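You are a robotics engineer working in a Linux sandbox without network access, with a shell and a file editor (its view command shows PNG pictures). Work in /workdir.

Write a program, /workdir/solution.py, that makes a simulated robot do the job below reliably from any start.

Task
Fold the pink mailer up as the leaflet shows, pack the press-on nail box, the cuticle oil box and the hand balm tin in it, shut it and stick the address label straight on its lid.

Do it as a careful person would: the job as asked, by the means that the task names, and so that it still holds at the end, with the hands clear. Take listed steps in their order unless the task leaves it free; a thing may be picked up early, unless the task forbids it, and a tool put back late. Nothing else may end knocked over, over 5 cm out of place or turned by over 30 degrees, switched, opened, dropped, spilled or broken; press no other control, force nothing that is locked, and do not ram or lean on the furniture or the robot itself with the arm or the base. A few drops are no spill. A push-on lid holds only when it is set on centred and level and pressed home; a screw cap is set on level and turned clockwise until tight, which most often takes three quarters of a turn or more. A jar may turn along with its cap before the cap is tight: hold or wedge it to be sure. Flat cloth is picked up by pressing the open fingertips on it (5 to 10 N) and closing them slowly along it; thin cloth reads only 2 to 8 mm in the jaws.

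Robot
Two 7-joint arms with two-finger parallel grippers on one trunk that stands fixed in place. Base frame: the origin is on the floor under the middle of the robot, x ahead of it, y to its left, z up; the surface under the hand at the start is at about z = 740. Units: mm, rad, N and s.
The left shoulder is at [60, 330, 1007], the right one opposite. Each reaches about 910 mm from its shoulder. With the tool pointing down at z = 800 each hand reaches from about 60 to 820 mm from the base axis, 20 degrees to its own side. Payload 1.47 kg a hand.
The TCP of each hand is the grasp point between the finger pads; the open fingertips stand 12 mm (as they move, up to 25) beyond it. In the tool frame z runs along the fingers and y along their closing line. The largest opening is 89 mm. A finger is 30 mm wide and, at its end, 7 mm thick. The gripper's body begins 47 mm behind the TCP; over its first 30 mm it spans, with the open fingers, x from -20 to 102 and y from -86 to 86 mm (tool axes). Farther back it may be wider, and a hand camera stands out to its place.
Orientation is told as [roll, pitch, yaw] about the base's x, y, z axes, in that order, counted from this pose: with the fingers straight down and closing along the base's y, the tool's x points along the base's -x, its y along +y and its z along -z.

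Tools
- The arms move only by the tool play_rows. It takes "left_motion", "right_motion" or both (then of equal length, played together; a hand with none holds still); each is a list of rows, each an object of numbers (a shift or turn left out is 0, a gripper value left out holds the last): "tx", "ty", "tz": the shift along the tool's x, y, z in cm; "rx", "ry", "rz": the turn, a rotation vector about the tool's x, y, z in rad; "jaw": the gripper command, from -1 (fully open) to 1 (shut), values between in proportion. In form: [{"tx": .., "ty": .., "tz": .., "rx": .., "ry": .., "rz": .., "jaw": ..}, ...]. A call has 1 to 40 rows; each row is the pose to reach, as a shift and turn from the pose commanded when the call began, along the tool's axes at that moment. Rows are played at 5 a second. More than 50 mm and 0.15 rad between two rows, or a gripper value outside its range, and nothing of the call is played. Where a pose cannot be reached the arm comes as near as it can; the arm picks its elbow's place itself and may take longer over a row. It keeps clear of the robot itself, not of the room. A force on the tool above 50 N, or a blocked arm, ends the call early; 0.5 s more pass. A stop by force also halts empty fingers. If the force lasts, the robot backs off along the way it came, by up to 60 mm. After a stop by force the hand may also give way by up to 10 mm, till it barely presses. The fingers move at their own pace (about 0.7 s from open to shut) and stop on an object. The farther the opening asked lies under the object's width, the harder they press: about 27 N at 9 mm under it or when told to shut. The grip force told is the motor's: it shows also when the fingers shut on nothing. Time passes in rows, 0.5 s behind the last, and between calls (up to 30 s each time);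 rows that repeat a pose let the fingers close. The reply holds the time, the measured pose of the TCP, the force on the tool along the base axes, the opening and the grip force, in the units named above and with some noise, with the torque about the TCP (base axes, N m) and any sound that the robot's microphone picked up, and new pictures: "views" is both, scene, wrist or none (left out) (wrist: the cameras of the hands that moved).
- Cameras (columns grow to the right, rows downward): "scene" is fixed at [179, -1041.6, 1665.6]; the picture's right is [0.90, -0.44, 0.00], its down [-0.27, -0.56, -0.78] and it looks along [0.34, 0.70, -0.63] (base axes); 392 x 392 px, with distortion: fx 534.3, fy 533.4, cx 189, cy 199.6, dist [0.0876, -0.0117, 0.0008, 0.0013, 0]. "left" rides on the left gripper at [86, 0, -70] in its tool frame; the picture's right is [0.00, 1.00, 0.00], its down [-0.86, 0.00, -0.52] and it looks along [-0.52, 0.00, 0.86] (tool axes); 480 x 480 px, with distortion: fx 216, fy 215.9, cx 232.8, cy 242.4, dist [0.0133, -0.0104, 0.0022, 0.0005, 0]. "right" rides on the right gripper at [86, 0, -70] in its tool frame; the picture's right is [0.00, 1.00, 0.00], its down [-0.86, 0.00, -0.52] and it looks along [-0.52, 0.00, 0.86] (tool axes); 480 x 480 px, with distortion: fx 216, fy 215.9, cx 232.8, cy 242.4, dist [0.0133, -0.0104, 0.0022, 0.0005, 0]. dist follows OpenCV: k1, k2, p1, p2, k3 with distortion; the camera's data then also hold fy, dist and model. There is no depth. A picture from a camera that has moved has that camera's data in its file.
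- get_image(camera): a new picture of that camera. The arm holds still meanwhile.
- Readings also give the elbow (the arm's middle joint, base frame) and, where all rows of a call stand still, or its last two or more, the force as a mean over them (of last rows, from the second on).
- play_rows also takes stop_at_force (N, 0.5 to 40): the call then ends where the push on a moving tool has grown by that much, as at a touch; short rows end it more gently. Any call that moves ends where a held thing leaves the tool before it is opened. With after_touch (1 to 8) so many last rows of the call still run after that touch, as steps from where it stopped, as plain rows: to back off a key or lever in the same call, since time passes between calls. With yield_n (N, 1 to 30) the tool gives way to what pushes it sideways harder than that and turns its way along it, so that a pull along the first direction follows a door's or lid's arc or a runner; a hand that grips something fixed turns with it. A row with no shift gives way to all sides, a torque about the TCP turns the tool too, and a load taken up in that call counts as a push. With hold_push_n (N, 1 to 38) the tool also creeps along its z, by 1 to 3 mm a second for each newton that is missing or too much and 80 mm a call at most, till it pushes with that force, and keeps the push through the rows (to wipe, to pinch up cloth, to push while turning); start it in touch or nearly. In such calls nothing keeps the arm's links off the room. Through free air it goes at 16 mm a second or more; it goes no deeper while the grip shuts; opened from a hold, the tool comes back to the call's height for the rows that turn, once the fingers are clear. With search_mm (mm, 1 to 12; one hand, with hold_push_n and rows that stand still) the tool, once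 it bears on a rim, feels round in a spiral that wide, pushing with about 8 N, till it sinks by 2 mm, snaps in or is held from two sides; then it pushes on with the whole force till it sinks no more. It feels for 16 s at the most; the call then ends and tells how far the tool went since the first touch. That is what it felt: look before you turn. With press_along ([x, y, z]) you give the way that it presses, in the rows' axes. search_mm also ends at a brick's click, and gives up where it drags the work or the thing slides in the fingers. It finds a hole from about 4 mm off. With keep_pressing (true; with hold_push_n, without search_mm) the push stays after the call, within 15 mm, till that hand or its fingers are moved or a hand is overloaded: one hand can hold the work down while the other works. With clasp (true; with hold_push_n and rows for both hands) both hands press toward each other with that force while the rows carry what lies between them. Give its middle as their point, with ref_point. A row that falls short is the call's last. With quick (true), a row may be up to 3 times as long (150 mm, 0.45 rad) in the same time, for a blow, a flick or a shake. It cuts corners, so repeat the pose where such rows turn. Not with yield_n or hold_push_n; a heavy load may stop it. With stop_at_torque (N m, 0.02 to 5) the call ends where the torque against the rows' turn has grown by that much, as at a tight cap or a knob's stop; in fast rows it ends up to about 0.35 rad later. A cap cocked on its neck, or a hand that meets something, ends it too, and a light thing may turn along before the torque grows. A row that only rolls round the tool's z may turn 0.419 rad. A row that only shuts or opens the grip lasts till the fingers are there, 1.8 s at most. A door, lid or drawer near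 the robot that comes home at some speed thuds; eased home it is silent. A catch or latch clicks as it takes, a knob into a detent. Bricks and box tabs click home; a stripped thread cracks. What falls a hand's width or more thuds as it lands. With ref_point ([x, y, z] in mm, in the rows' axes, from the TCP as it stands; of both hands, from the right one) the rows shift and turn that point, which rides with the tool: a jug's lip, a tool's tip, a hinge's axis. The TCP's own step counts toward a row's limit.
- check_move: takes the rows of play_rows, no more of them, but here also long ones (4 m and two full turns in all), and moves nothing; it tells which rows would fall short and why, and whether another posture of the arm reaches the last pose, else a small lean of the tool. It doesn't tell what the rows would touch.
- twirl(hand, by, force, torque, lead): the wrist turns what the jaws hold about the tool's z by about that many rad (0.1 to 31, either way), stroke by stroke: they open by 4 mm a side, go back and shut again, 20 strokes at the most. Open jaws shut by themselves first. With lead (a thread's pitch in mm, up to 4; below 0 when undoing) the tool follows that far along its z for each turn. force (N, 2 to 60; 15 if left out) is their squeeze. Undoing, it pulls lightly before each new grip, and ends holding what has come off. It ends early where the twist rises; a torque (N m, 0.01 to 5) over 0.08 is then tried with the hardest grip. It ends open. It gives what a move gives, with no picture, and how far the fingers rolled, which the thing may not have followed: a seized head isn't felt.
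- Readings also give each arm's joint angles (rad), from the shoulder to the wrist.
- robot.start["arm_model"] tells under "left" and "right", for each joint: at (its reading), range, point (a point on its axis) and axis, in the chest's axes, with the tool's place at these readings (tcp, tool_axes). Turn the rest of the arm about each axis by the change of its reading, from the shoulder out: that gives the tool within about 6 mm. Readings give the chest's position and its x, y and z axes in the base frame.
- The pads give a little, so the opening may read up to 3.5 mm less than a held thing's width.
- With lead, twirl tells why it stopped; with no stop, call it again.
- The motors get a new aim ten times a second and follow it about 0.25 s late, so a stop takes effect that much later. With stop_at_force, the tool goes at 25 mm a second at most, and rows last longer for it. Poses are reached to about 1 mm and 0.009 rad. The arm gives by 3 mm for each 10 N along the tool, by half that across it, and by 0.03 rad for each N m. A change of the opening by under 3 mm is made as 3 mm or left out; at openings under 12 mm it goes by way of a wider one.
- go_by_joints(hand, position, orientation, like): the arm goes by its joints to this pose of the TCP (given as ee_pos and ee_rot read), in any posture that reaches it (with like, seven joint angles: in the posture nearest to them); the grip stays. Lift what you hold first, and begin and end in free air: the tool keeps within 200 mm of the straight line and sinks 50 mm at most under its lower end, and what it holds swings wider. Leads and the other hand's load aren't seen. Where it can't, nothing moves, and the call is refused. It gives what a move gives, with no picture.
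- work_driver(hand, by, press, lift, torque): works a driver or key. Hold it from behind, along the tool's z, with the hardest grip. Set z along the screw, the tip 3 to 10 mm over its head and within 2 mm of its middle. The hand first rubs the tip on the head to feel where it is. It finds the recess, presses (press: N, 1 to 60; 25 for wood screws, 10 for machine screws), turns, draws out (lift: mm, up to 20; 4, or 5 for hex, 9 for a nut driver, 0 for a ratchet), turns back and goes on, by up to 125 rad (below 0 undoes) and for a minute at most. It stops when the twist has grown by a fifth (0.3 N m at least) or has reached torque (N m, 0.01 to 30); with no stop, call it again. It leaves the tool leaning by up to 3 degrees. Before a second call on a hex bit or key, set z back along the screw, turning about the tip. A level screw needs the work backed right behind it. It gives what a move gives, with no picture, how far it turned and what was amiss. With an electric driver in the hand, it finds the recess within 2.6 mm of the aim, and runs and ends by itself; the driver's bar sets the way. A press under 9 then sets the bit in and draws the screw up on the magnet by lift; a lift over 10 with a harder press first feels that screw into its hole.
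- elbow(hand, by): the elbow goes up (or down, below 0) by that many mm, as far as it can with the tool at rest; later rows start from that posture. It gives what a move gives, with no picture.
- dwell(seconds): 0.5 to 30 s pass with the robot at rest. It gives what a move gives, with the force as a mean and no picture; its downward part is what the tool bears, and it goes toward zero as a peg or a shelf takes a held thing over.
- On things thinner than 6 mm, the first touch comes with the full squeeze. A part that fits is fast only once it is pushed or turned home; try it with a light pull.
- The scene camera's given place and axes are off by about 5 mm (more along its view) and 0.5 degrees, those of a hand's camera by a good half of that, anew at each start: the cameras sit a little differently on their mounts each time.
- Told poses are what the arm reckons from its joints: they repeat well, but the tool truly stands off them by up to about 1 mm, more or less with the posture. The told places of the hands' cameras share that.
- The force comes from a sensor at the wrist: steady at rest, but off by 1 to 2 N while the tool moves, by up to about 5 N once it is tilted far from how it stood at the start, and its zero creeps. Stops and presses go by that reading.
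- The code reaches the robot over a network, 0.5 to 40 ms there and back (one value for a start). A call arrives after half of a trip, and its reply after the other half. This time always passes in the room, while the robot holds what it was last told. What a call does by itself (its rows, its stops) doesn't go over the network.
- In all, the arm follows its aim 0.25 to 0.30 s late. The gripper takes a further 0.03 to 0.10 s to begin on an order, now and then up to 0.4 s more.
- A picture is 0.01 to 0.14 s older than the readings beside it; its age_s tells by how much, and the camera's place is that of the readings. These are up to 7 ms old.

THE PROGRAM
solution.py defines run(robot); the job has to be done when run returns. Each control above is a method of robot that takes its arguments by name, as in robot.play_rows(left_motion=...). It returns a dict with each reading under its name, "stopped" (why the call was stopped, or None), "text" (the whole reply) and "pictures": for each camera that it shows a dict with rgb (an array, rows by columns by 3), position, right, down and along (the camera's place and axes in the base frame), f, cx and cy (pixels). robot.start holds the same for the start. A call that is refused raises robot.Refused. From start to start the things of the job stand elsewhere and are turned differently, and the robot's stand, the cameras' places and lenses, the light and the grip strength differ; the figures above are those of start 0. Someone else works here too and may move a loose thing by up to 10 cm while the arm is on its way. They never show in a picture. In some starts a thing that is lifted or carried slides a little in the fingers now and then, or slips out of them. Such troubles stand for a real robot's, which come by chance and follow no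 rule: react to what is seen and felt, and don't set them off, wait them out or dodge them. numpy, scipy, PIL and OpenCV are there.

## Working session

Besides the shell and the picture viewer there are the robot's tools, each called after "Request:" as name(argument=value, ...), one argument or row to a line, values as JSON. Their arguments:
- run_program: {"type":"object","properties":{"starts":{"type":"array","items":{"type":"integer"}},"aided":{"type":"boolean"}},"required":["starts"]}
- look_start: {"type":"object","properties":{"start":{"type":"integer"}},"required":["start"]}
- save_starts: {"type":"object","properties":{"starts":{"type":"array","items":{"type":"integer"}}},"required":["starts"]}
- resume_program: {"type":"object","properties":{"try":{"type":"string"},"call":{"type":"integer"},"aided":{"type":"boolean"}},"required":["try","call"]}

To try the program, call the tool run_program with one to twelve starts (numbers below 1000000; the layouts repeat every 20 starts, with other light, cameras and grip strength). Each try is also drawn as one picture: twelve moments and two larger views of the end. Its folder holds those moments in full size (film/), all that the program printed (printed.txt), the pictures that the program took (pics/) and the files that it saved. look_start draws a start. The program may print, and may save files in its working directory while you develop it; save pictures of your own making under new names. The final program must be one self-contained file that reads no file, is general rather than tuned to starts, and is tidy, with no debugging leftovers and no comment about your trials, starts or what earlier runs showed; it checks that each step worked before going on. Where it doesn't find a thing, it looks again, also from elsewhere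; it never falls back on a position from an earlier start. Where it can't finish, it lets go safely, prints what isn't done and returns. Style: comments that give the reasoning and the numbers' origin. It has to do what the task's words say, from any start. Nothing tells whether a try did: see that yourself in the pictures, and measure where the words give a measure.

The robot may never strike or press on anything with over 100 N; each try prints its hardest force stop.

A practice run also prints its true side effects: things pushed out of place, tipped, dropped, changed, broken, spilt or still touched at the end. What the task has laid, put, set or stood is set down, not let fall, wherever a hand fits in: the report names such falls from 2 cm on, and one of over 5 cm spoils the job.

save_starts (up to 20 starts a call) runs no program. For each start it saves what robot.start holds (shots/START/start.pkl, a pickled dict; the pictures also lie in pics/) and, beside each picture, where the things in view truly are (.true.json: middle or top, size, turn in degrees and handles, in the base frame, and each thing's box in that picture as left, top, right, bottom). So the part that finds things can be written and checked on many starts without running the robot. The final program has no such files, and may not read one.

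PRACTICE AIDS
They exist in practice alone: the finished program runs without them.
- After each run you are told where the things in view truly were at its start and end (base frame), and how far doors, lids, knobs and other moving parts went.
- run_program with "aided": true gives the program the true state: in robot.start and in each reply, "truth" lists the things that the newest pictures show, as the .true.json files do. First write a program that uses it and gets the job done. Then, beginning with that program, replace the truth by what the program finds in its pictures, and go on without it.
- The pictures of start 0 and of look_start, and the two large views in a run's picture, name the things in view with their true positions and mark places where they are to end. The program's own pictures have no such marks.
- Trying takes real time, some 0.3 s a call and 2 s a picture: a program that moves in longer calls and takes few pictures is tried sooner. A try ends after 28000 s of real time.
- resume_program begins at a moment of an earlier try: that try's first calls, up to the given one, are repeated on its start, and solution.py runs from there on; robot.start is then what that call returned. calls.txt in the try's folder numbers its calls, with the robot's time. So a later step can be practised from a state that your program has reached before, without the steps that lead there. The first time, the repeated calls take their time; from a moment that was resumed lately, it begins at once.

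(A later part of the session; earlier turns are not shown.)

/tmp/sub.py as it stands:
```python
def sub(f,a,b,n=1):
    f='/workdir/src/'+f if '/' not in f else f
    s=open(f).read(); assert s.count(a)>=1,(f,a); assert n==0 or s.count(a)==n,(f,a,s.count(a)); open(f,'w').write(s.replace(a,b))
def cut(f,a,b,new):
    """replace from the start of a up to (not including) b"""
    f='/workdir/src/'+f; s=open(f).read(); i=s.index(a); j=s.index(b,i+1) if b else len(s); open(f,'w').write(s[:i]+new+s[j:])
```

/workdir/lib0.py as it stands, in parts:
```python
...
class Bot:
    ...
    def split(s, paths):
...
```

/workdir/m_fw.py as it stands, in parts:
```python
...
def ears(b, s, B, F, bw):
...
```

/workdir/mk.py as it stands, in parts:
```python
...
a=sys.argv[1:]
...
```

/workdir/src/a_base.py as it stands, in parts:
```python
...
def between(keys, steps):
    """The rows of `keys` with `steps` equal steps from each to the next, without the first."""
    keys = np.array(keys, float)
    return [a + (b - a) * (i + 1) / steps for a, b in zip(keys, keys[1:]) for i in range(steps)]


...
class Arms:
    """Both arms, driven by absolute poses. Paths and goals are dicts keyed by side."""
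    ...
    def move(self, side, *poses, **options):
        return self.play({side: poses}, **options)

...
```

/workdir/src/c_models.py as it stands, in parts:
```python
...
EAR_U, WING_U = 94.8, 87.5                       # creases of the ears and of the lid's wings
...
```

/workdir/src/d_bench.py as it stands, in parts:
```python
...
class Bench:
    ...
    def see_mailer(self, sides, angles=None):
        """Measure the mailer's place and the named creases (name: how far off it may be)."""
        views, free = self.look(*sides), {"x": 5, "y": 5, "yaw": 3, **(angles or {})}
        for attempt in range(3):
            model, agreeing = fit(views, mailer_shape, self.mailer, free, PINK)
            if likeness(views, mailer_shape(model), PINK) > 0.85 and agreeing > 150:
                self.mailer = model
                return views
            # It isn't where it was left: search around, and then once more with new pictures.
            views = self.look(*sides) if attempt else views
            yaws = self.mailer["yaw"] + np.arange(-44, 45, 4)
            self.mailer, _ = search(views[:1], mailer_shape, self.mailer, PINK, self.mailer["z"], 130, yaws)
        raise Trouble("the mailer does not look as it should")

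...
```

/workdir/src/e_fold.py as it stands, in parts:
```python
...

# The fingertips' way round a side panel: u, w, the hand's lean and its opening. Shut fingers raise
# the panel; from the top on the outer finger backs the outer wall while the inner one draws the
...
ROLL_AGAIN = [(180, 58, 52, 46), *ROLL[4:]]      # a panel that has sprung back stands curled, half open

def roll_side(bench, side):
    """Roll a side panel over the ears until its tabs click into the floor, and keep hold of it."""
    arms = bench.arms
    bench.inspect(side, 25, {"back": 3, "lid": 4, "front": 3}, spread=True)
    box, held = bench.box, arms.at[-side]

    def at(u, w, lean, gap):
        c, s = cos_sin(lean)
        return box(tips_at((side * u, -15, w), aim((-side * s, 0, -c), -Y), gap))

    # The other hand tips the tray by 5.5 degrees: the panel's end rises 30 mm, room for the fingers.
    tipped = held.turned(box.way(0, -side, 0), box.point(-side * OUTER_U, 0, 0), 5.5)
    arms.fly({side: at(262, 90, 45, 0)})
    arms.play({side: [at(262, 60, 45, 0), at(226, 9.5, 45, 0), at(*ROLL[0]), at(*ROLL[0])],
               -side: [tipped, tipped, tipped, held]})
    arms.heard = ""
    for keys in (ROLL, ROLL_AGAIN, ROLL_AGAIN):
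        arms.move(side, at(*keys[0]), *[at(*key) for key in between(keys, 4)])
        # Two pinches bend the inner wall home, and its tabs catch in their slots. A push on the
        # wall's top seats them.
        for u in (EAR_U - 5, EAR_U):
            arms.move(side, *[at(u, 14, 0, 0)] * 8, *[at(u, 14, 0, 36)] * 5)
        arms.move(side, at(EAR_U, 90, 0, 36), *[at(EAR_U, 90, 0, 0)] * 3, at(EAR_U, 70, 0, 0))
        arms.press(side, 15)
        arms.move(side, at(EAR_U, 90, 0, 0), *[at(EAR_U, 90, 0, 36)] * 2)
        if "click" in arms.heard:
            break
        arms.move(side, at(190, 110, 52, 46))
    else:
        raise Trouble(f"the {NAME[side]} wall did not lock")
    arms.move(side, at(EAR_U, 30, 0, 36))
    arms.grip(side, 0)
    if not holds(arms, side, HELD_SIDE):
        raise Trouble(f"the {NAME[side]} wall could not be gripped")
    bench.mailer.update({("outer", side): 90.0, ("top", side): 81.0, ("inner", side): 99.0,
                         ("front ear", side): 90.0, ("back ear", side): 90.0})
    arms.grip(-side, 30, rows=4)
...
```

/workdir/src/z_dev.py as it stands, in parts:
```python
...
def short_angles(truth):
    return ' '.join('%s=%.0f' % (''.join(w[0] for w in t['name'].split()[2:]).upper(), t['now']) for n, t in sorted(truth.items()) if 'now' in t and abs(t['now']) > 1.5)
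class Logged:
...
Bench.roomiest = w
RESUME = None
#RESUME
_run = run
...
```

```bash
cd /workdir && cat mont.py; ls runs/068_start36/pics | grep png | sed -n 22,40p; ls runs/068_start36/film
```

```text
import sys,glob,cv2,numpy as np,os
# mont.py run cam size idx...   (idx: picture numbers, or 'last:N')
run=sorted(glob.glob('/workdir/runs/%s*'%sys.argv[1]))[-1] if sys.argv[1]!='-' else sorted(glob.glob('/workdir/runs/*'))[-1]
cams=sys.argv[2].split(','); S=int(sys.argv[3])
fs=sorted(f for f in glob.glob(run+'/pics/*.png') if any(f.endswith(c+'.png') for c in cams))
a=sys.argv[4:]
if a and a[0].startswith('last'): fs=fs[-int(a[0][5:]):]
elif a: fs=[f for f in fs if int(os.path.basename(f)[:3]) in map(int,a)]
ims=[cv2.resize(cv2.imread(f),(S,S),interpolation=cv2.INTER_AREA if S<400 else cv2.INTER_CUBIC) for f in fs]
for im,f in zip(ims,fs): cv2.putText(im,os.path.basename(f)[:-4],(5,15),0,0.5,(0,255,255),1)
n=min(len(ims),max(1,1280//S))
while len(ims)%n: ims.append(ims[0]*0)
cv2.imwrite('/workdir/v/a.png',np.vstack([np.hstack(ims[i:i+n]) for i in range(0,len(ims),n)])); print(run,[os.path.basename(f) for f in fs])
071_right.png
072_left.png
074_right.png
075_left.png
088_left.png
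089_right.png
101_left.png
102_right.png
114_right.png
115_left.png
125_right.png
126_left.png
143_left.png
144_right.png
148_left.png
149_right.png
160_left.png
161_right.png
162_left.png
00_0s.png
01_20s.png
02_38s.png
03_53s.png
04_73s.png
05_94s.png
06_114s.png
07_141s.png
08_169s.png
09_188s.png
10_222s.png
11_257s.png
```

```bash
cd /workdir && for s in 23 33; do python3 lc.py 068_$s "==== STEP 5" 48 | grep -A12 "l5r5" | head -13 | sed -E 's/ q\[[^]]*\]//g' | cut -c1-220; done; for s in 21 22 23 28 33; do python3 lc.py 068_$s "==== STEP 6" 48 | grep "r37" | sed -E 's/ q\[[^]]*\]//g' | cut -c1-220; done; cat side2d.py | head -50
```

```text
#118 roll_side:1040 t=221.6  l5r5   |l[430 198 767] F[1 0 -1] w0.0/22 T LIW=6 LOW=11 LWT=6 (445 -24 743 -90 1)
#119 roll_side:1044 t=230.1  l37   |l[432 61 786] F[0 3 8] w36.8/5 |r[446 -121 768] F[1 -3 12] w3.6/26 T LBE=90 LFE=90 LIW=4 LLW=4 LOW=90 LWT=97 RBE=93 RFE=94 (444 -29 741 -89 0)
#120 roll_side:1048 t=238.1  l13   |l[432 62 782] F[1 0 5] w40.8/1 T LBE=89 LFE=89 LIW=7 LOW=88 LWT=98
#121 roll_side:1048 t=241.8  l13   |l[431 67 783] F[1 -2 5] w41.5/2 T LBE=90 LFE=90 LIW=6 LOW=90 RFE=93 (443 -27 741 -89 0)
#122 roll_side:1049 t=244.4  l6   |l[430 71 836] F[1 0 1] w0.0/21 T LBE=88 LFE=88 LIW=5 LOW=61 LWT=89
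#123 roll_side:1050/press t=246.1  l6 push=15 keepFalse  |l[430 70 825] F[-2 4 16] w0.0/21 T LIW=7 LOW=58 LWT=103
#124 roll_side:1051 t=247.7  l3   |l[430 71 848] F[0 0 0] w36.0/0 T LFE=89 LIW=3 LOW=71 LWT=76
#125 roll_side:1054 t=249.7  l7   |l[430 184 864] F[1 0 0] w46.0/0 T BW=90 LIW=2 LWT=61
#126 roll_side:1044 t=255.4  l26   |l[430 61 781] F[1 -1 1] w28.8/1 T LBE=90 LFE=90 LIW=61 LOW=89 LWT=98 RBE=92
#127 roll_side:1048 t=258.8  l13  !! heard: click, click |l[430 65 778] F[0 0 0] w36.4/0 T LIW=99 LOW=90 LWT=80 (444 -27 741 -89 0)
#128 roll_side:1048 t=262.4  l13   |l[430 70 779] F[0 0 0] w36.4/0 |r[445 -119 768] F[-1 0 11] w3.1/25 T LIW=98 LWT=81 RFE=92 (444 -26 741 -89 0)
#129 roll_side:1049 t=264.9  l6   |l[429 70 835] F[0 0 0] w0.0/20
#130 roll_side:1050/press t=266.7  l6 push=15 keepFalse  |l[430 69 826] F[-4 3 14] w0.0/22 T LIW=92 LWT=88
#119 roll_side:1040 t=213.4  l5r5   |l[430 264 767] F[0 0 0] w0.0/19 |r[449 -56 768] F[0 -1 12] w3.0/25 T LIW=6 LOW=10 LWT=7 (445 39 742 -89 1)
#120 roll_side:1044 t=221.9  l37   |l[433 126 785] F[0 1 8] w36.9/4 |r[449 -57 768] F[1 -4 12] w3.4/25 T LBE=90 LFE=90 LIW=4 LLW=2 LOW=89 LWT=98 RBE=92 RFE=93 (443 35 741 -88 0)
#121 roll_side:1048 t=225.6  l13   |l[433 128 782] F[2 -2 5] w41.4/2 T LBE=89 LFE=89 LIW=7 LOW=88
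#122 roll_side:1048 t=229.3  l13   |l[432 132 782] F[0 -3 5] w40.7/3 |r[448 -56 768] F[0 -1 11] w3.0/26 T LBE=90 LFE=90 LOW=89 RFE=92 (443 37 741 -88 0)
#123 roll_side:1049 t=232.1  l6   |l[431 135 835] F[0 0 1] w0.0/21 T LBE=88 LFE=88 LIW=5 LOW=60 LWT=89
#124 roll_side:1050/press t=233.8  l6 push=15 keepFalse  |l[431 135 825] F[-4 3 15] w0.0/22 T LIW=7 LOW=58 LWT=103
#125 roll_side:1051 t=235.4  l3   |l[431 136 849] F[0 0 0] w36.1/0 T LIW=3 LOW=70 LWT=76
#126 roll_side:1054 t=237.3  l7   |l[431 248 865] F[0 -1 0] w46.0/0 T FW=90 LWT=59
#127 roll_side:1044 t=243.1  l26   |l[431 127 782] F[0 -2 2] w28.5/1 T LBE=90 LFE=90 LIW=62 LOW=89 LWT=98
#128 roll_side:1048 t=246.7  l13  !! heard: click, click |l[431 130 778] F[0 0 0] w36.5/0 T LIW=99 LOW=90 LWT=80 (443 38 741 -89 0)
#129 roll_side:1048 t=250.0  l13   |l[430 135 779] F[0 -1 0] w36.5/0 T LIW=98 LWT=81 (443 39 742 -89 0)
#130 roll_side:1049 t=252.6  l6   |l[430 135 835] F[0 0 0] w0.0/20 T RBE=91 (443 39 741 -89 0)
#131 roll_side:1050/press t=254.4  l6 push=15 keepFalse  |l[431 134 826] F[-3 0 14] w0.0/22 T LIW=90 LWT=89
#136 roll_side:1044 t=270.8  r37   |r[484 -71 782] F[0 0 3] w29.3/1 T RBE=90 RFE=90 RIW=56 ROW=90 RWT=99 (499 14 742 -90 0)
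#138 roll_side:1044 t=263.1  r37   |r[436 -26 783] F[0 -2 4] w28.8/2 T RBE=90 RFE=90 RIW=55 ROW=90 RWT=99 (449 59 742 -90 0)
#142 roll_side:1044 t=291.6  r37  !! stopped in row 32 (right hand): the held thing left the tool |l[430 195 794] F[0 0 0] w9.6/28 |r[427 12 794] F[0 1 0] w29.5/2 T RBE=90 RFE=90 RIW=45 ROW=90 RWT=99 (443 99 742 -90 0)
#137 roll_side:1044 t=264.2  r37   |r[436 -45 781] F[0 1 1] w30.4/1 T RBE=90 RFE=90 RIW=54 ROW=90 RWT=99 (450 39 742 -90 0)
#143 roll_side:1044 t=278.4  r37   |r[432 84 781] F[0 2 0] w30.4/1 T LWT=89 RBE=90 RFE=90 RIW=55 ROW=90 RWT=99 (444 169 742 -90 0)
import numpy as np, cv2
def minv(m): return m if m<10 else 10+(m-10)/0.434
def chain(a,b,c):
    e=lambda t:np.array([np.cos(np.radians(t)),np.sin(np.radians(t))])
    A=np.array([98.2,1.3]); B=A+59.1*e(a); C=B+6.8*e(a+b); D=C+55.4*e(a+b+c); return A,B,C,D
def natural(M,s):
    c=minv(M); lw=s+6.8*np.cos(np.radians(c)); b=minv(M*lw/s); lo=lw+59.1*np.cos(np.radians(b+c)); return minv(M*lo/s*111/118),b,c
FING=np.array([(0,0),(6,0),(12.6,-7.5),(12.6,-42),(16.5,-44),(25,-52),(46,-59),(52,-70),(0,-70)],float)
def finger(P,lam,sg):
    l=np.radians(lam); z=np.array([-np.sin(l),-np.cos(l)]); y=np.array([-np.cos(l),np.sin(l)])*sg
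    return P+FING[:,:1]*y+FING[:,1:]*z
def dense(P): return np.vstack([np.linspace(P[i],P[i+1],12) for i in range(len(P)-1)])
def place(C,D,lam,s):
    d=(D-C)/np.linalg.norm(D-C); n=np.array([d[1],-d[0]]); P=C+d*s
    f=dense(finger(P,lam,1))-C; k=(f@d<55.4)&(f@d>0)
    return P+n*(1.3-(f[k]@n).min())
if __name__=='__main__':
    for M in (3,6,9,12,15,18,21,24,27):
        a,b,c=natural(M,45); A,B,C,D=chain(a,b,c); print(M,np.round([a,b,c,a+b+c]),D.round(),[place(C,D,45,s).round() for s in (35,40)])
    print()
    for a,b,c,s,lam,op in [(12,5,5,38,45,0),(33,10,8,31,45,0),(55,16,12,26,45,0),(72,24,18,28,52,1),(80,35,28,33,52,1),(88,48,42,33,35,1),(90,62,58,35,20,1),(90,76,74,38,8,1),(90,84,84,40,3,1),(90,90,90,42,0,1)]:
        A,B,C,D=chain(a,b,c); P=place(C,D,lam,s); d=(B-A)/59.1; n=np.array([d[1],-d[0]]); e=np.array([np.cos(np.radians(lam)),-np.sin(np.radians(lam))])
        t=(1.3-(P-A)@n)/(e@n) if op else 0; print((a,b,c),'tip',(P+e*t/2).round(1),'lam',lam,'w %.1f'%t,'lower r %.0f'%((P+e*t-A)@d))
```

```bash
cd /workdir && python3 mont.py 068_start36 left,right 640 125 126
```

```text
/workdir/runs/068_start36 ['125_right.png', '126_left.png']
```

View /workdir/v/a.png

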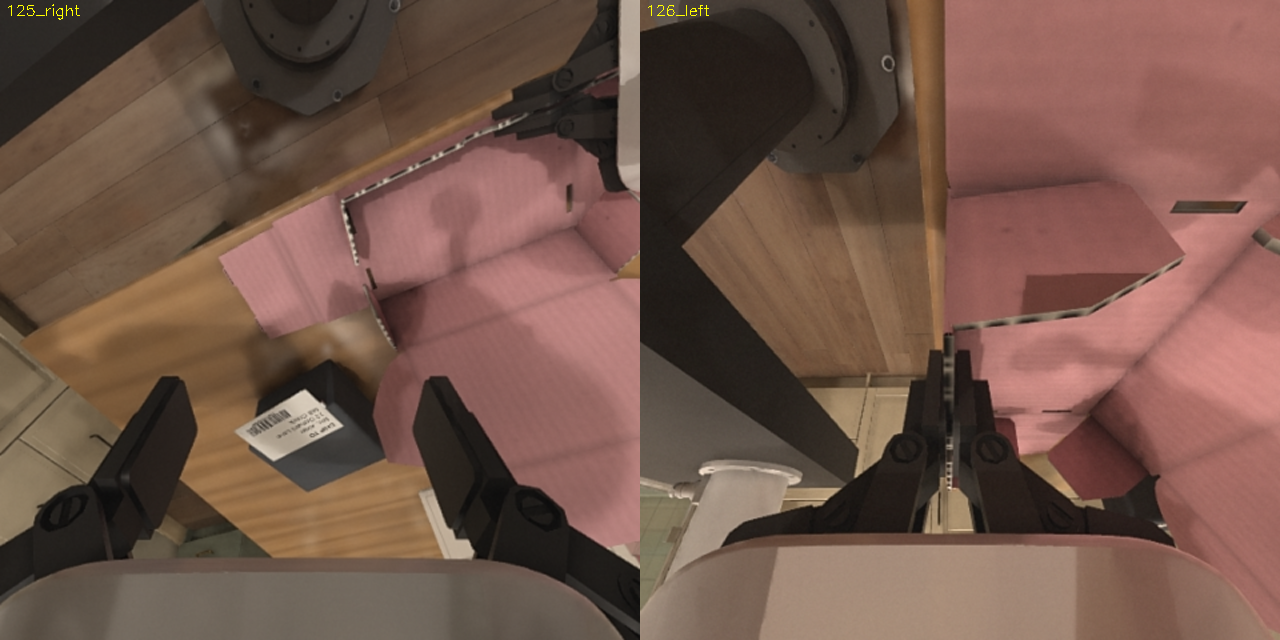

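```bash
cd /workdir && ls runs/068_start36/pics | grep png | sed -n 36,48p | tr '\n' ' '; grep -c picture runs/068_start36/log.txt; awk '/TROUBLE/{exit} /picture/{n++} END{print n}' runs/068_start36/log.txt; n=$(awk '/TROUBLE/{exit} /picture/{n++} END{print n}' runs/068_start36/log.txt); ls runs/068_start36/pics | grep png | sed -n "$((n+4)),$((n+5))p"; python3 mont.py 068_start36 left,right 640 $(ls runs/068_start36/pics | grep png | sed -n "$((n+4)),$((n+5))p" | cut -c1-3)
```

```text
148_left.png 149_right.png 160_left.png 161_right.png 162_left.png 163_right.png 165_right.png 166_left.png 167_left.png 168_right.png 171_left.png 172_right.png 173_left.png 58
32
148_left.png
149_right.png
/workdir/runs/068_start36 ['148_left.png', '149_right.png']
```

View /workdir/v/a.png

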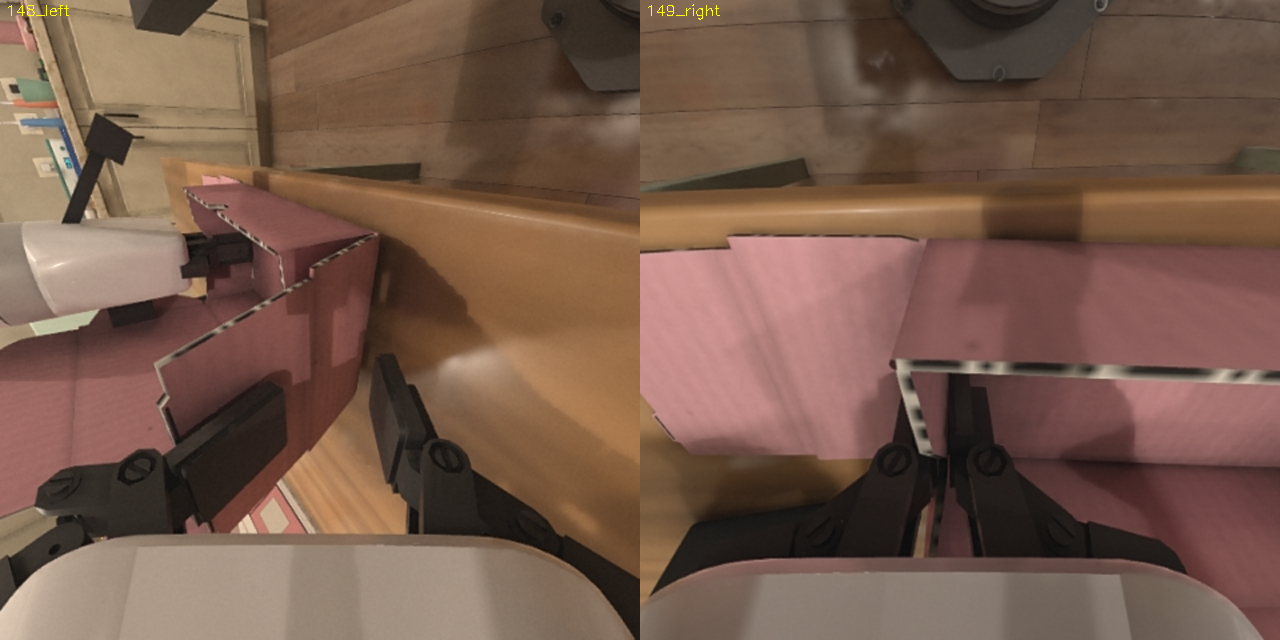

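```bash
cd /workdir && cat mk.py
python3 lc.py 068_21 "==== STEP 5" 40 | sed -E 's/ q\[[^]]*\]//g; s/ hand=.*//' | grep -A14 "push=38" | cut -c1-200
```

```text
import sys,glob,pickle
# mk.py [final] | [last=N] [try step]
a=sys.argv[1:]
parts=sorted(glob.glob('/workdir/src/[a-y]_*.py')); s=''.join(open(f).read() for f in parts)
if a[:1]!=['final']:
    d=open('/workdir/src/z_dev.py').read()
    for x in [x for x in a if x.startswith('last=')]: d=d.replace('LAST = None','LAST = '+x[5:]); a.remove(x)
    if a:
        run=sorted(glob.glob('/workdir/runs/%s*'%a[0]))[-1]; st=pickle.load(open(run+'/states.pkl','rb'))[int(a[1])]
        d=d.replace('#RESUME','RESUME = %r'%st); print(run,'call',pickle.loads(st)[1])
    s+=d
open('/workdir/solution.py','w').write(s); compile(s,'s','exec')
#109 square_walls:1009 t=212.2  r17 push=38  |r[500 -218 768] F[-6 -3 32] w3.2/25 T BW=92 FW=92 RBE=91 RFE=91 (498 -124 742 -89 0)
#110 ease:284 t=212.9  r1   |r[499 -219 769] F[2 2 9] w3.2/25 T BW=91 FW=91 RBE=90 RFE=90 (498 -124 742 -90 0)
#111 let_go:844/grip t=214.5  l4   |l[439 -84 799] F[0 0 1] w24.8/0 T (498 -124 741 -90 0)
#112 let_go:845 t=215.6  l2   |l[439 -60 865] F[0 0 1] w24.8/0 T (497 -124 741 -90 0)
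#113 roll_side:1030/inspect/hover/fly t=217.3  l6   |l[467 165 995] F[0 0 0] w88.8/0
#114 roll_side:1030/inspect/hover/turn:261 t=222.3 go_by_joints 
#115 roll_side:1030/inspect/fly t=224.4  l4   |l[478 15 950] F[0 0 0] w88.8/0
FIT pink mailer agree 504 like 0.99 [0.99, 1.0] x=496.2 y=-123.3 yaw=-89.6 back=90.9 lid=3.2 front=87.9 ERR [-0.8  1.7  0.4]
#118 roll_side:1039/fly t=227.3  l7   |l[480 156 848] F[0 0 2] w0.0/23
#119 roll_side:1040 t=228.9  l5r5   |l[480 100 767] F[0 1 2] w0.0/23 |r[498 -220 769] F[-2 -1 11] w3.2/25 T LIW=7 LOW=9 LWT=8 (497 -125 742 -90 1)
#120 roll_side:1044 t=236.8  l37   |l[480 -37 782] F[0 -1 2] w29.5/1 |r[498 -220 769] F[1 0 8] w2.8/25 T LBE=90 LFE=90 LIW=58 LOW=90 LWT=99 (497 -125 741 -90 0)
#121 roll_side:1048 t=240.2  l13   |l[480 -33 779] F[0 -1 0] w36.0/1 T LIW=68 LOW=89 LWT=91
#122 roll_side:1048 t=243.7  l13   |l[480 -28 779] F[0 0 0] w36.0/0 T LIW=102 LOW=90 LWT=78 (497 -124 741 -90 0)
#123 roll_side:1049 t=246.2  l6   |l[480 -29 835] F[0 0 0] w0.0/21 T LIW=101
#124 roll_side:1050/press t=248.0  l6 push=15 keepFalse !! heard: click, click |l[480 -30 826] F[-4 4 16] w0.0/22 T LIW=94 LWT=86 RFE=89
```

```bash
cd /workdir && cat > /tmp/e1.py <<'EOF'
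exec(open('/tmp/sub.py').read())
f='e_fold.py'
cut(f,'# The fingertips\' way round a side panel','def roll_side',
'''# The fingertips' ways round a side panel: u, w, the hand's lean and its opening. Open fingers give way
# when pushed on their backs, so shut ones first raise the panel and crease its top over the ears.
# Then the outer finger backs the outer wall while the inner one draws the far half down inside.
CREASE = [(206, 9.5, 45, 0), (182, 54, 45, 0), (144, 86, 45, 0), (104, 98, 45, 0), (81, 94, 45, 0),
          (67, 81, 45, 0), (61, 65, 45, 0), (63, 55, 45, 0)]
ROLL = [(175, 62, 52, 46), (94, 68.5, 52, 46), (81.7, 54, 35, 47), (80.4, 40.3, 20, 41), (84, 33, 10, 31),
        (85, 24, 4, 29), (86, 16, 0, 30)]


''')
sub(f,'''at(226, 9.5, 45, 0), at(*ROLL[0]), at(*ROLL[0])],''','''at(226, 9.5, 45, 0), at(*CREASE[0]), at(*CREASE[0])],''')
sub(f,'''    for keys in (ROLL, ROLL_AGAIN, ROLL_AGAIN):
        arms.move(side, at(*keys[0]), *[at(*key) for key in between(keys, 4)])
''','''    for attempt in range(3):
        arms.move(side, *[at(*key) for key in between(CREASE[2 * (attempt > 0):], 3)], at(*CREASE[-1]))
        arms.move(side, *[at(*key) for key in CREASE[:1:-1]], at(175, 80, 52, 0))
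        arms.move(side, at(*ROLL[0]), *[at(*key) for key in between(ROLL, 4)])
''')
sub(f,'''        arms.move(side, at(190, 110, 52, 46))
''','''        arms.move(side, at(EAR_U, 130, 0, 0), at(175, 125, 45, 0), at(175, 86, 45, 0))
''')
sub('z_dev.py',"""'%s=%.0f' % (''.join(w[0] for w in t['name'].split()[2:]).upper(), t['now'])""","""('%s=%.1f' if FINE else '%s=%.0f') % (''.join(w[0] for w in t['name'].split()[2:]).upper(), t['now'])""")
sub('z_dev.py',"RESUME = None\n","RESUME = None; FINE = False\n")
s=open('mk.py').read()
s=s.replace("    if a:\n","    if 'exp' in a: a.remove('exp'); d=d.replace('_run = run\\n',open('/workdir/exp.py').read()+'_run = run\\n')\n    if a:\n")
open('mk.py','w').write(s)
EOF
python3 /tmp/e1.py; cat > exp.py <<'EOF'
FINE = True
_move = Arms.move
def w(self, side, *poses, **o):
    names = [f.name for f in traceback.extract_stack()]
    if 'roll_side' in names and len(poses) > 15 and not o:
        for i in range(0, len(poses), 3): _move(self, side, *poses[i:i + 3])
        return False
    return _move(self, side, *poses, **o)
Arms.move = w
EOF
python3 mk.py last=6 exp 068_start30 5
```

```text
/workdir/runs/068_start30 call 98
```

Request:
resume_program(
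  try="068_start30",
  call=98,
  aided=true,
)

```text
start 30: the program ran to its end; ended at 251 s after 49 calls; force stops 0; side effects: nail mailer flap is still touched; nail mailer left side is still touched; nail mailer left inner is still touched; picture: runs/069_start30/film.png
truly, at the start (base frame, mm): pink mailer middle [592.0, -117.0, 741.0], turned -112.0 degrees; press-on nail box middle [588.0, 176.0, 748.0], turned -103.0 degrees; pink mailer inside top [596.0, -119.0, 743.0], turned -112.0 degrees; cuticle oil box middle [664.0, 184.0, 750.0], turned -82.0 degrees; hand balm tin middle [737.0, 144.0, 749.0], turned -86.0 degrees; address label middle [656.0, -427.0, 815.0], turned -103.0 degrees; pink mailer right front ear middle [466.0, -197.0, 741.0], turned to -0.0 degrees (shut 90.0, open 0.0); pink mailer right wall top middle [532.0, -266.0, 741.0], turned to 0.0 degrees (shut 90.0, open 0.0); pink mailer right inner wall middle [520.0, -296.0, 741.0], turned to 0.0 degrees (shut 90.0, open 0.0); pink mailer right outer wall middle [544.0, -236.0, 741.0], turned to -0.0 degrees (shut 90.0, open 0.0); pink mailer front wall middle [510.0, -84.0, 741.0], turned to 0.0 degrees (shut 90.0, open 0.0); pink mailer right back ear middle [627.0, -262.0, 741.0], turned to 0.0 degrees (shut 90.0, open 0.0); pink mailer left front ear middle [557.0, 28.0, 741.0], turned to -0.0 degrees (shut 90.0, open 0.0); pink mailer back wall middle [674.0, -150.0, 741.0], turned to -0.0 degrees (shut 90.0, open 0.0); pink mailer left inner wall middle [664.0, 62.0, 741.0], turned to 0.0 degrees (shut 90.0, open 0.0); pink mailer left wall top middle [652.0, 32.0, 741.0], turned to 0.0 degrees (shut 90.0, open 0.0)
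truly, at the end (base frame, mm): pink mailer middle [493.0, -116.0, 742.0], turned -90.0 degrees; press-on nail box middle [588.0, 176.0, 748.0], turned -103.0 degrees; pink mailer inside top [497.0, -116.0, 743.0], turned -90.0 degrees; cuticle oil box middle [664.0, 184.0, 750.0], turned -82.0 degrees; hand balm tin middle [737.0, 144.0, 749.0], turned -86.0 degrees; address label middle [656.0, -427.0, 815.0], turned -103.0 degrees; pink mailer left wall top middle [493.0, -21.0, 801.0], turned to 86.6 degrees (shut 90.0, open 0.0); pink mailer left inner wall middle [493.0, -24.0, 772.0], turned to 93.8 degrees (shut 90.0, open 0.0); pink mailer left outer wall middle [493.0, -17.0, 771.0], turned to 89.8 degrees (shut 90.0, open 0.0); pink mailer left front ear middle [461.0, -20.0, 770.0], turned to 89.6 degrees (shut 90.0, open 0.0); pink mailer left back ear middle [527.0, -21.0, 770.0], turned to 89.5 degrees (shut 90.0, open 0.0); pink mailer right lid wing middle [550.0, -225.0, 859.0], turned to 0.5 degrees (shut 90.0, open 0.0); pink mailer right back ear middle [527.0, -214.0, 770.0], turned to 82.8 degrees (shut 90.0, open 0.0); pink mailer right front ear middle [460.0, -214.0, 769.0], turned to 83.0 degrees (shut 90.0, open 0.0); pink mailer left lid wing middle [550.0, -7.0, 859.0], turned to 0.1 degrees (shut 90.0, open 0.0); pink mailer front wall middle [434.0, -116.0, 771.0], turned to 90.5 degrees (shut 90.0, open 0.0)
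truly, parts that move: pink mailer right front ear turns from 90 (shut) to 0 (open) degrees: -0 at the start, -0 to 90.9 on the way, 83 at the end; pink mailer right wall top turns from 90 (shut) to 0 (open) degrees: 0 at the start, 0 to 0.1 on the way, 0.1 at the end; pink mailer right inner wall turns from 90 (shut) to 0 (open) degrees: 0 at the start, 0 to 0.1 on the way, 0.1 at the end; pink mailer right outer wall turns from 90 (shut) to 0 (open) degrees: -0 at the start, -0 to 1.2 on the way, 0 at the end; pink mailer front wall turns from 90 (shut) to 0 (open) degrees: 0 at the start, -22.2 to 92.3 on the way, 90.5 at the end; pink mailer right back ear turns from 90 (shut) to 0 (open) degrees: 0 at the start, 0 to 90.8 on the way, 82.8 at the end; pink mailer left front ear turns from 90 (shut) to 0 (open) degrees: -0 at the start, -0 to 90.1 on the way, 89.6 at the end; pink mailer back wall turns from 90 (shut) to 0 (open) degrees: -0 at the start, -1.1 to 137.7 on the way, 89.5 at the end
ENOUGH
```

```bash
cd /workdir && python3 lc.py 069 "push=38" 50 | sed -E 's/ q\[[^]]*\]//g; s/ hand=.*//; s/ t=[0-9.]+ +/ /' | grep -v "inspect/" | cut -c1-170
```

```text
Traceback (most recent call last):
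  File "/workdir/lc.py", line 4, in <module>
    if len(sys.argv)>2: t=t[re.search(sys.argv[2],t).start():]
                            ^^^^^^^^^^^^^^^^^^^^^^^^^^^^^^
AttributeError: 'NoneType' object has no attribute 'start'
```

```bash
cd /workdir && python3 lc.py 069 | sed -E 's/ q\[[^]]*\]//g; s/ hand=.*//; s/ t=[0-9.]+ +/ /' | grep -A50 "push=38" | grep -v "inspect/" | cut -c1-170
```

```text
#109 square_walls:1009 r17 push=38  |l[437 -76 799] F[4 0 0] w3.6/25 |r[498 -208 769] F[-6 -2 28] w3.2/26 T BW=89.8 FW=92.3 RBE=90.8 RFE=90.9 (495 -115 742 -89 0)
#110 ease:284 r1   |r[495 -210 770] F[1 0 7] w3.2/25 T FW=91.9 RBE=89.9 RFE=89.9 (493 -115 742 -90 0)
#111 let_go:844/grip l4   |l[436 -76 799] F[0 1 0] w24.8/0 T BW=90.0 FW=92.1 RBE=89.8 (493 -116 741 -90 0)
#112 let_go:845 l2   |l[436 -52 865] F[0 1 0] w24.8/0 T RBE=89.9
FIT pink mailer agree 537 like 0.99 [0.98, 0.99] x=493.5 y=-114.8 yaw=-89.9 back=90.3 lid=3.4 front=88.1 ERR [0.5 1.2 0.1]
#118 roll_side:1040/fly l7   |l[477 164 848] F[0 1 0] w0.0/22
#119 roll_side:1041 l5r5   |l[478 108 768] F[0 2 0] w0.0/23 T BW=89.9 FW=91.8 LIW=7.1 LOW=9.0 LWT=8.0 RBE=90.4 RFE=90.4 (493 -116 743 -90 1)
#120 roll_side:1045 l3   |l[478 85 812] F[0 2 -1] w0.0/22 |r[494 -210 770] F[-2 -2 10] w3.2/25 T BW=89.0 FW=90.8 LIW=10.9 LOW=28.0 LWT=12.5 RBE=90.6 RFE=90.6 (493 -116 74
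#121 roll_side:1045 l3   |l[478 47 844] F[0 2 0] w0.0/23 T LFE=88.0 LIW=6.6 LOW=60.4 LWT=7.5 RBE=90.5 RFE=90.5 (493 -116 742 -90 1)
#122 roll_side:1045 l3   |l[478 6 856] F[0 2 0] w0.0/22 T LBE=89.1 LFE=89.2 LIW=5.5 LOW=84.0 LWT=6.3 RBE=90.4 RFE=90.4 (493 -116 742 -90 0)
#123 roll_side:1045 l3   |l[478 -15 852] F[0 4 1] w0.0/22 T LBE=90.0 LFE=90.0 LIW=12.5 LOW=90.4 LWT=16.2
#124 roll_side:1045 l3   |l[478 -29 840] F[0 4 2] w0.0/23 T LIW=12.7 LWT=45.4 (493 -116 741 -90 0)
#125 roll_side:1045 l3   |l[478 -37 824] F[0 3 4] w0.0/23 T LIW=9.5 LWT=79.6
#126 roll_side:1045 l3   |l[478 -36 816] F[0 0 7] w0.0/23 T LBE=89.6 LFE=89.6 LIW=11.9 LOW=89.9 LWT=99.1
#127 roll_side:1045 l1   T LWT=99.2
#128 roll_side:1046 l7   |l[477 80 836] F[0 2 0] w0.0/23 T BW=89.5 FW=91.4 LOW=48.9 LWT=51.7 RBE=90.3
#129 roll_side:1047 l3   |l[478 38 820] F[0 2 1] w46.0/0 T LBE=86.8 LFE=88.1 LOW=54.8 LWT=56.2 RBE=90.4
#130 roll_side:1047 l3   |l[479 -7 821] F[-1 2 0] w46.0/1 |r[494 -210 770] F[-1 0 7] w3.2/25 T LBE=88.8 LFE=89.1 LIW=2.5 LOW=79.5 LWT=64.6 RBE=90.3 (493 -116 742 -90 0)
#131 roll_side:1047 l3   |l[478 -20 814] F[0 2 1] w46.0/0 T LBE=89.3 LFE=89.4 LIW=4.8 LOW=86.0 LWT=80.3 (493 -116 741 -90 0)
#132 roll_side:1047 l3   |l[478 -25 806] F[0 1 2] w42.0/1 T LBE=89.4 LIW=10.9 LOW=87.7 LWT=95.1
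#133 roll_side:1047 l3   |l[478 -27 802] F[-2 1 4] w35.6/4 T LFE=89.5 LIW=25.9 LOW=88.2 LWT=98.4
#134 roll_side:1047 l3  !! stopped in row 3 (left hand): the held thing left the tool |l[478 -27 798] F[0 0 1] w30.8/2 |r[494 -210 770] F[0 0 0] w2.9/25 T LIW=40.6 LOW=88
#135 roll_side:1047 l1   |l[478 -27 798] F[-1 2 4] w30.8/2 T LIW=40.5 LWT=98.2 RBE=90.0 RFE=90.0 (493 -116 741 -90 0)
#136 roll_side:1047 l3   |l[479 -28 791] F[0 2 5] w28.3/2 T FW=91.2 LBE=89.5 LIW=51.3 LOW=88.8 LWT=98.4 RBE=90.1 RFE=90.1
#137 roll_side:1047 l3   |l[479 -29 784] F[-1 0 3] w27.9/1 T LIW=56.3 LOW=88.9 LWT=98.3 RBE=90.0 RFE=90.0
#138 roll_side:1047 l1   |l[479 -29 781] F[0 0 2] w31.2/0 T LIW=56.6 LWT=98.2 RBE=89.9 RFE=89.9
#139 roll_side:1051 l13   |l[479 -25 779] F[0 -1 0] w35.6/1 T FW=91.0 LBE=89.4 LIW=69.6 LOW=88.6 LWT=88.1 RBE=89.6 RFE=89.6 (493 -115 741 -90 0)
#140 roll_side:1051 l13   |l[479 -20 778] F[0 0 0] w36.0/0 T FW=90.7 LBE=89.5 LIW=99.6 LOW=89.6 LWT=79.6 RBE=89.7 RFE=89.7 (493 -116 742 -90 0)
#141 roll_side:1052 l6   |l[478 -20 835] F[0 1 0] w0.0/22 T LIW=99.0 LWT=80.2 RBE=89.9 RFE=89.9
#142 roll_side:1053/press l6 push=15 keepFalse !! heard: click, click |l[479 -22 826] F[-3 5 16] w0.0/22 T LBE=90.1 LFE=90.1 LIW=93.1 LOW=90.5 LWT=86.2 (493 -116 741 -90 
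#143 roll_side:1054 l3   |l[478 -18 847] F[0 0 0] w36.0/0 |r[494 -210 770] F[-1 -1 3] w2.9/26 T LBE=89.5 LFE=89.5 LOW=89.5 RBE=90.0 RFE=90.0 (493 -116 742 -90 0)
#144 roll_side:1060 l2   |l[478 -20 794] F[0 1 0] w36.0/0
#145 roll_side:1061/grip l5   |l[478 -20 794] F[0 1 0] w9.6/28 T LBE=89.6 LFE=89.6 LIW=93.9 LOW=89.9 LWT=86.6 RBE=89.8 RFE=89.8
#146 roll_side:1066/grip r4   |r[495 -210 770] F[0 0 0] w30.0/0 T LIW=93.8 LOW=89.8 RBE=82.8 RFE=83.0
#147 roll_side:1067 r2   |r[494 -210 855] F[0 0 0] w30.0/0 T FW=90.5 LBE=89.5 L=3.6
==== STEP 6 roll the right side wall call 147
```

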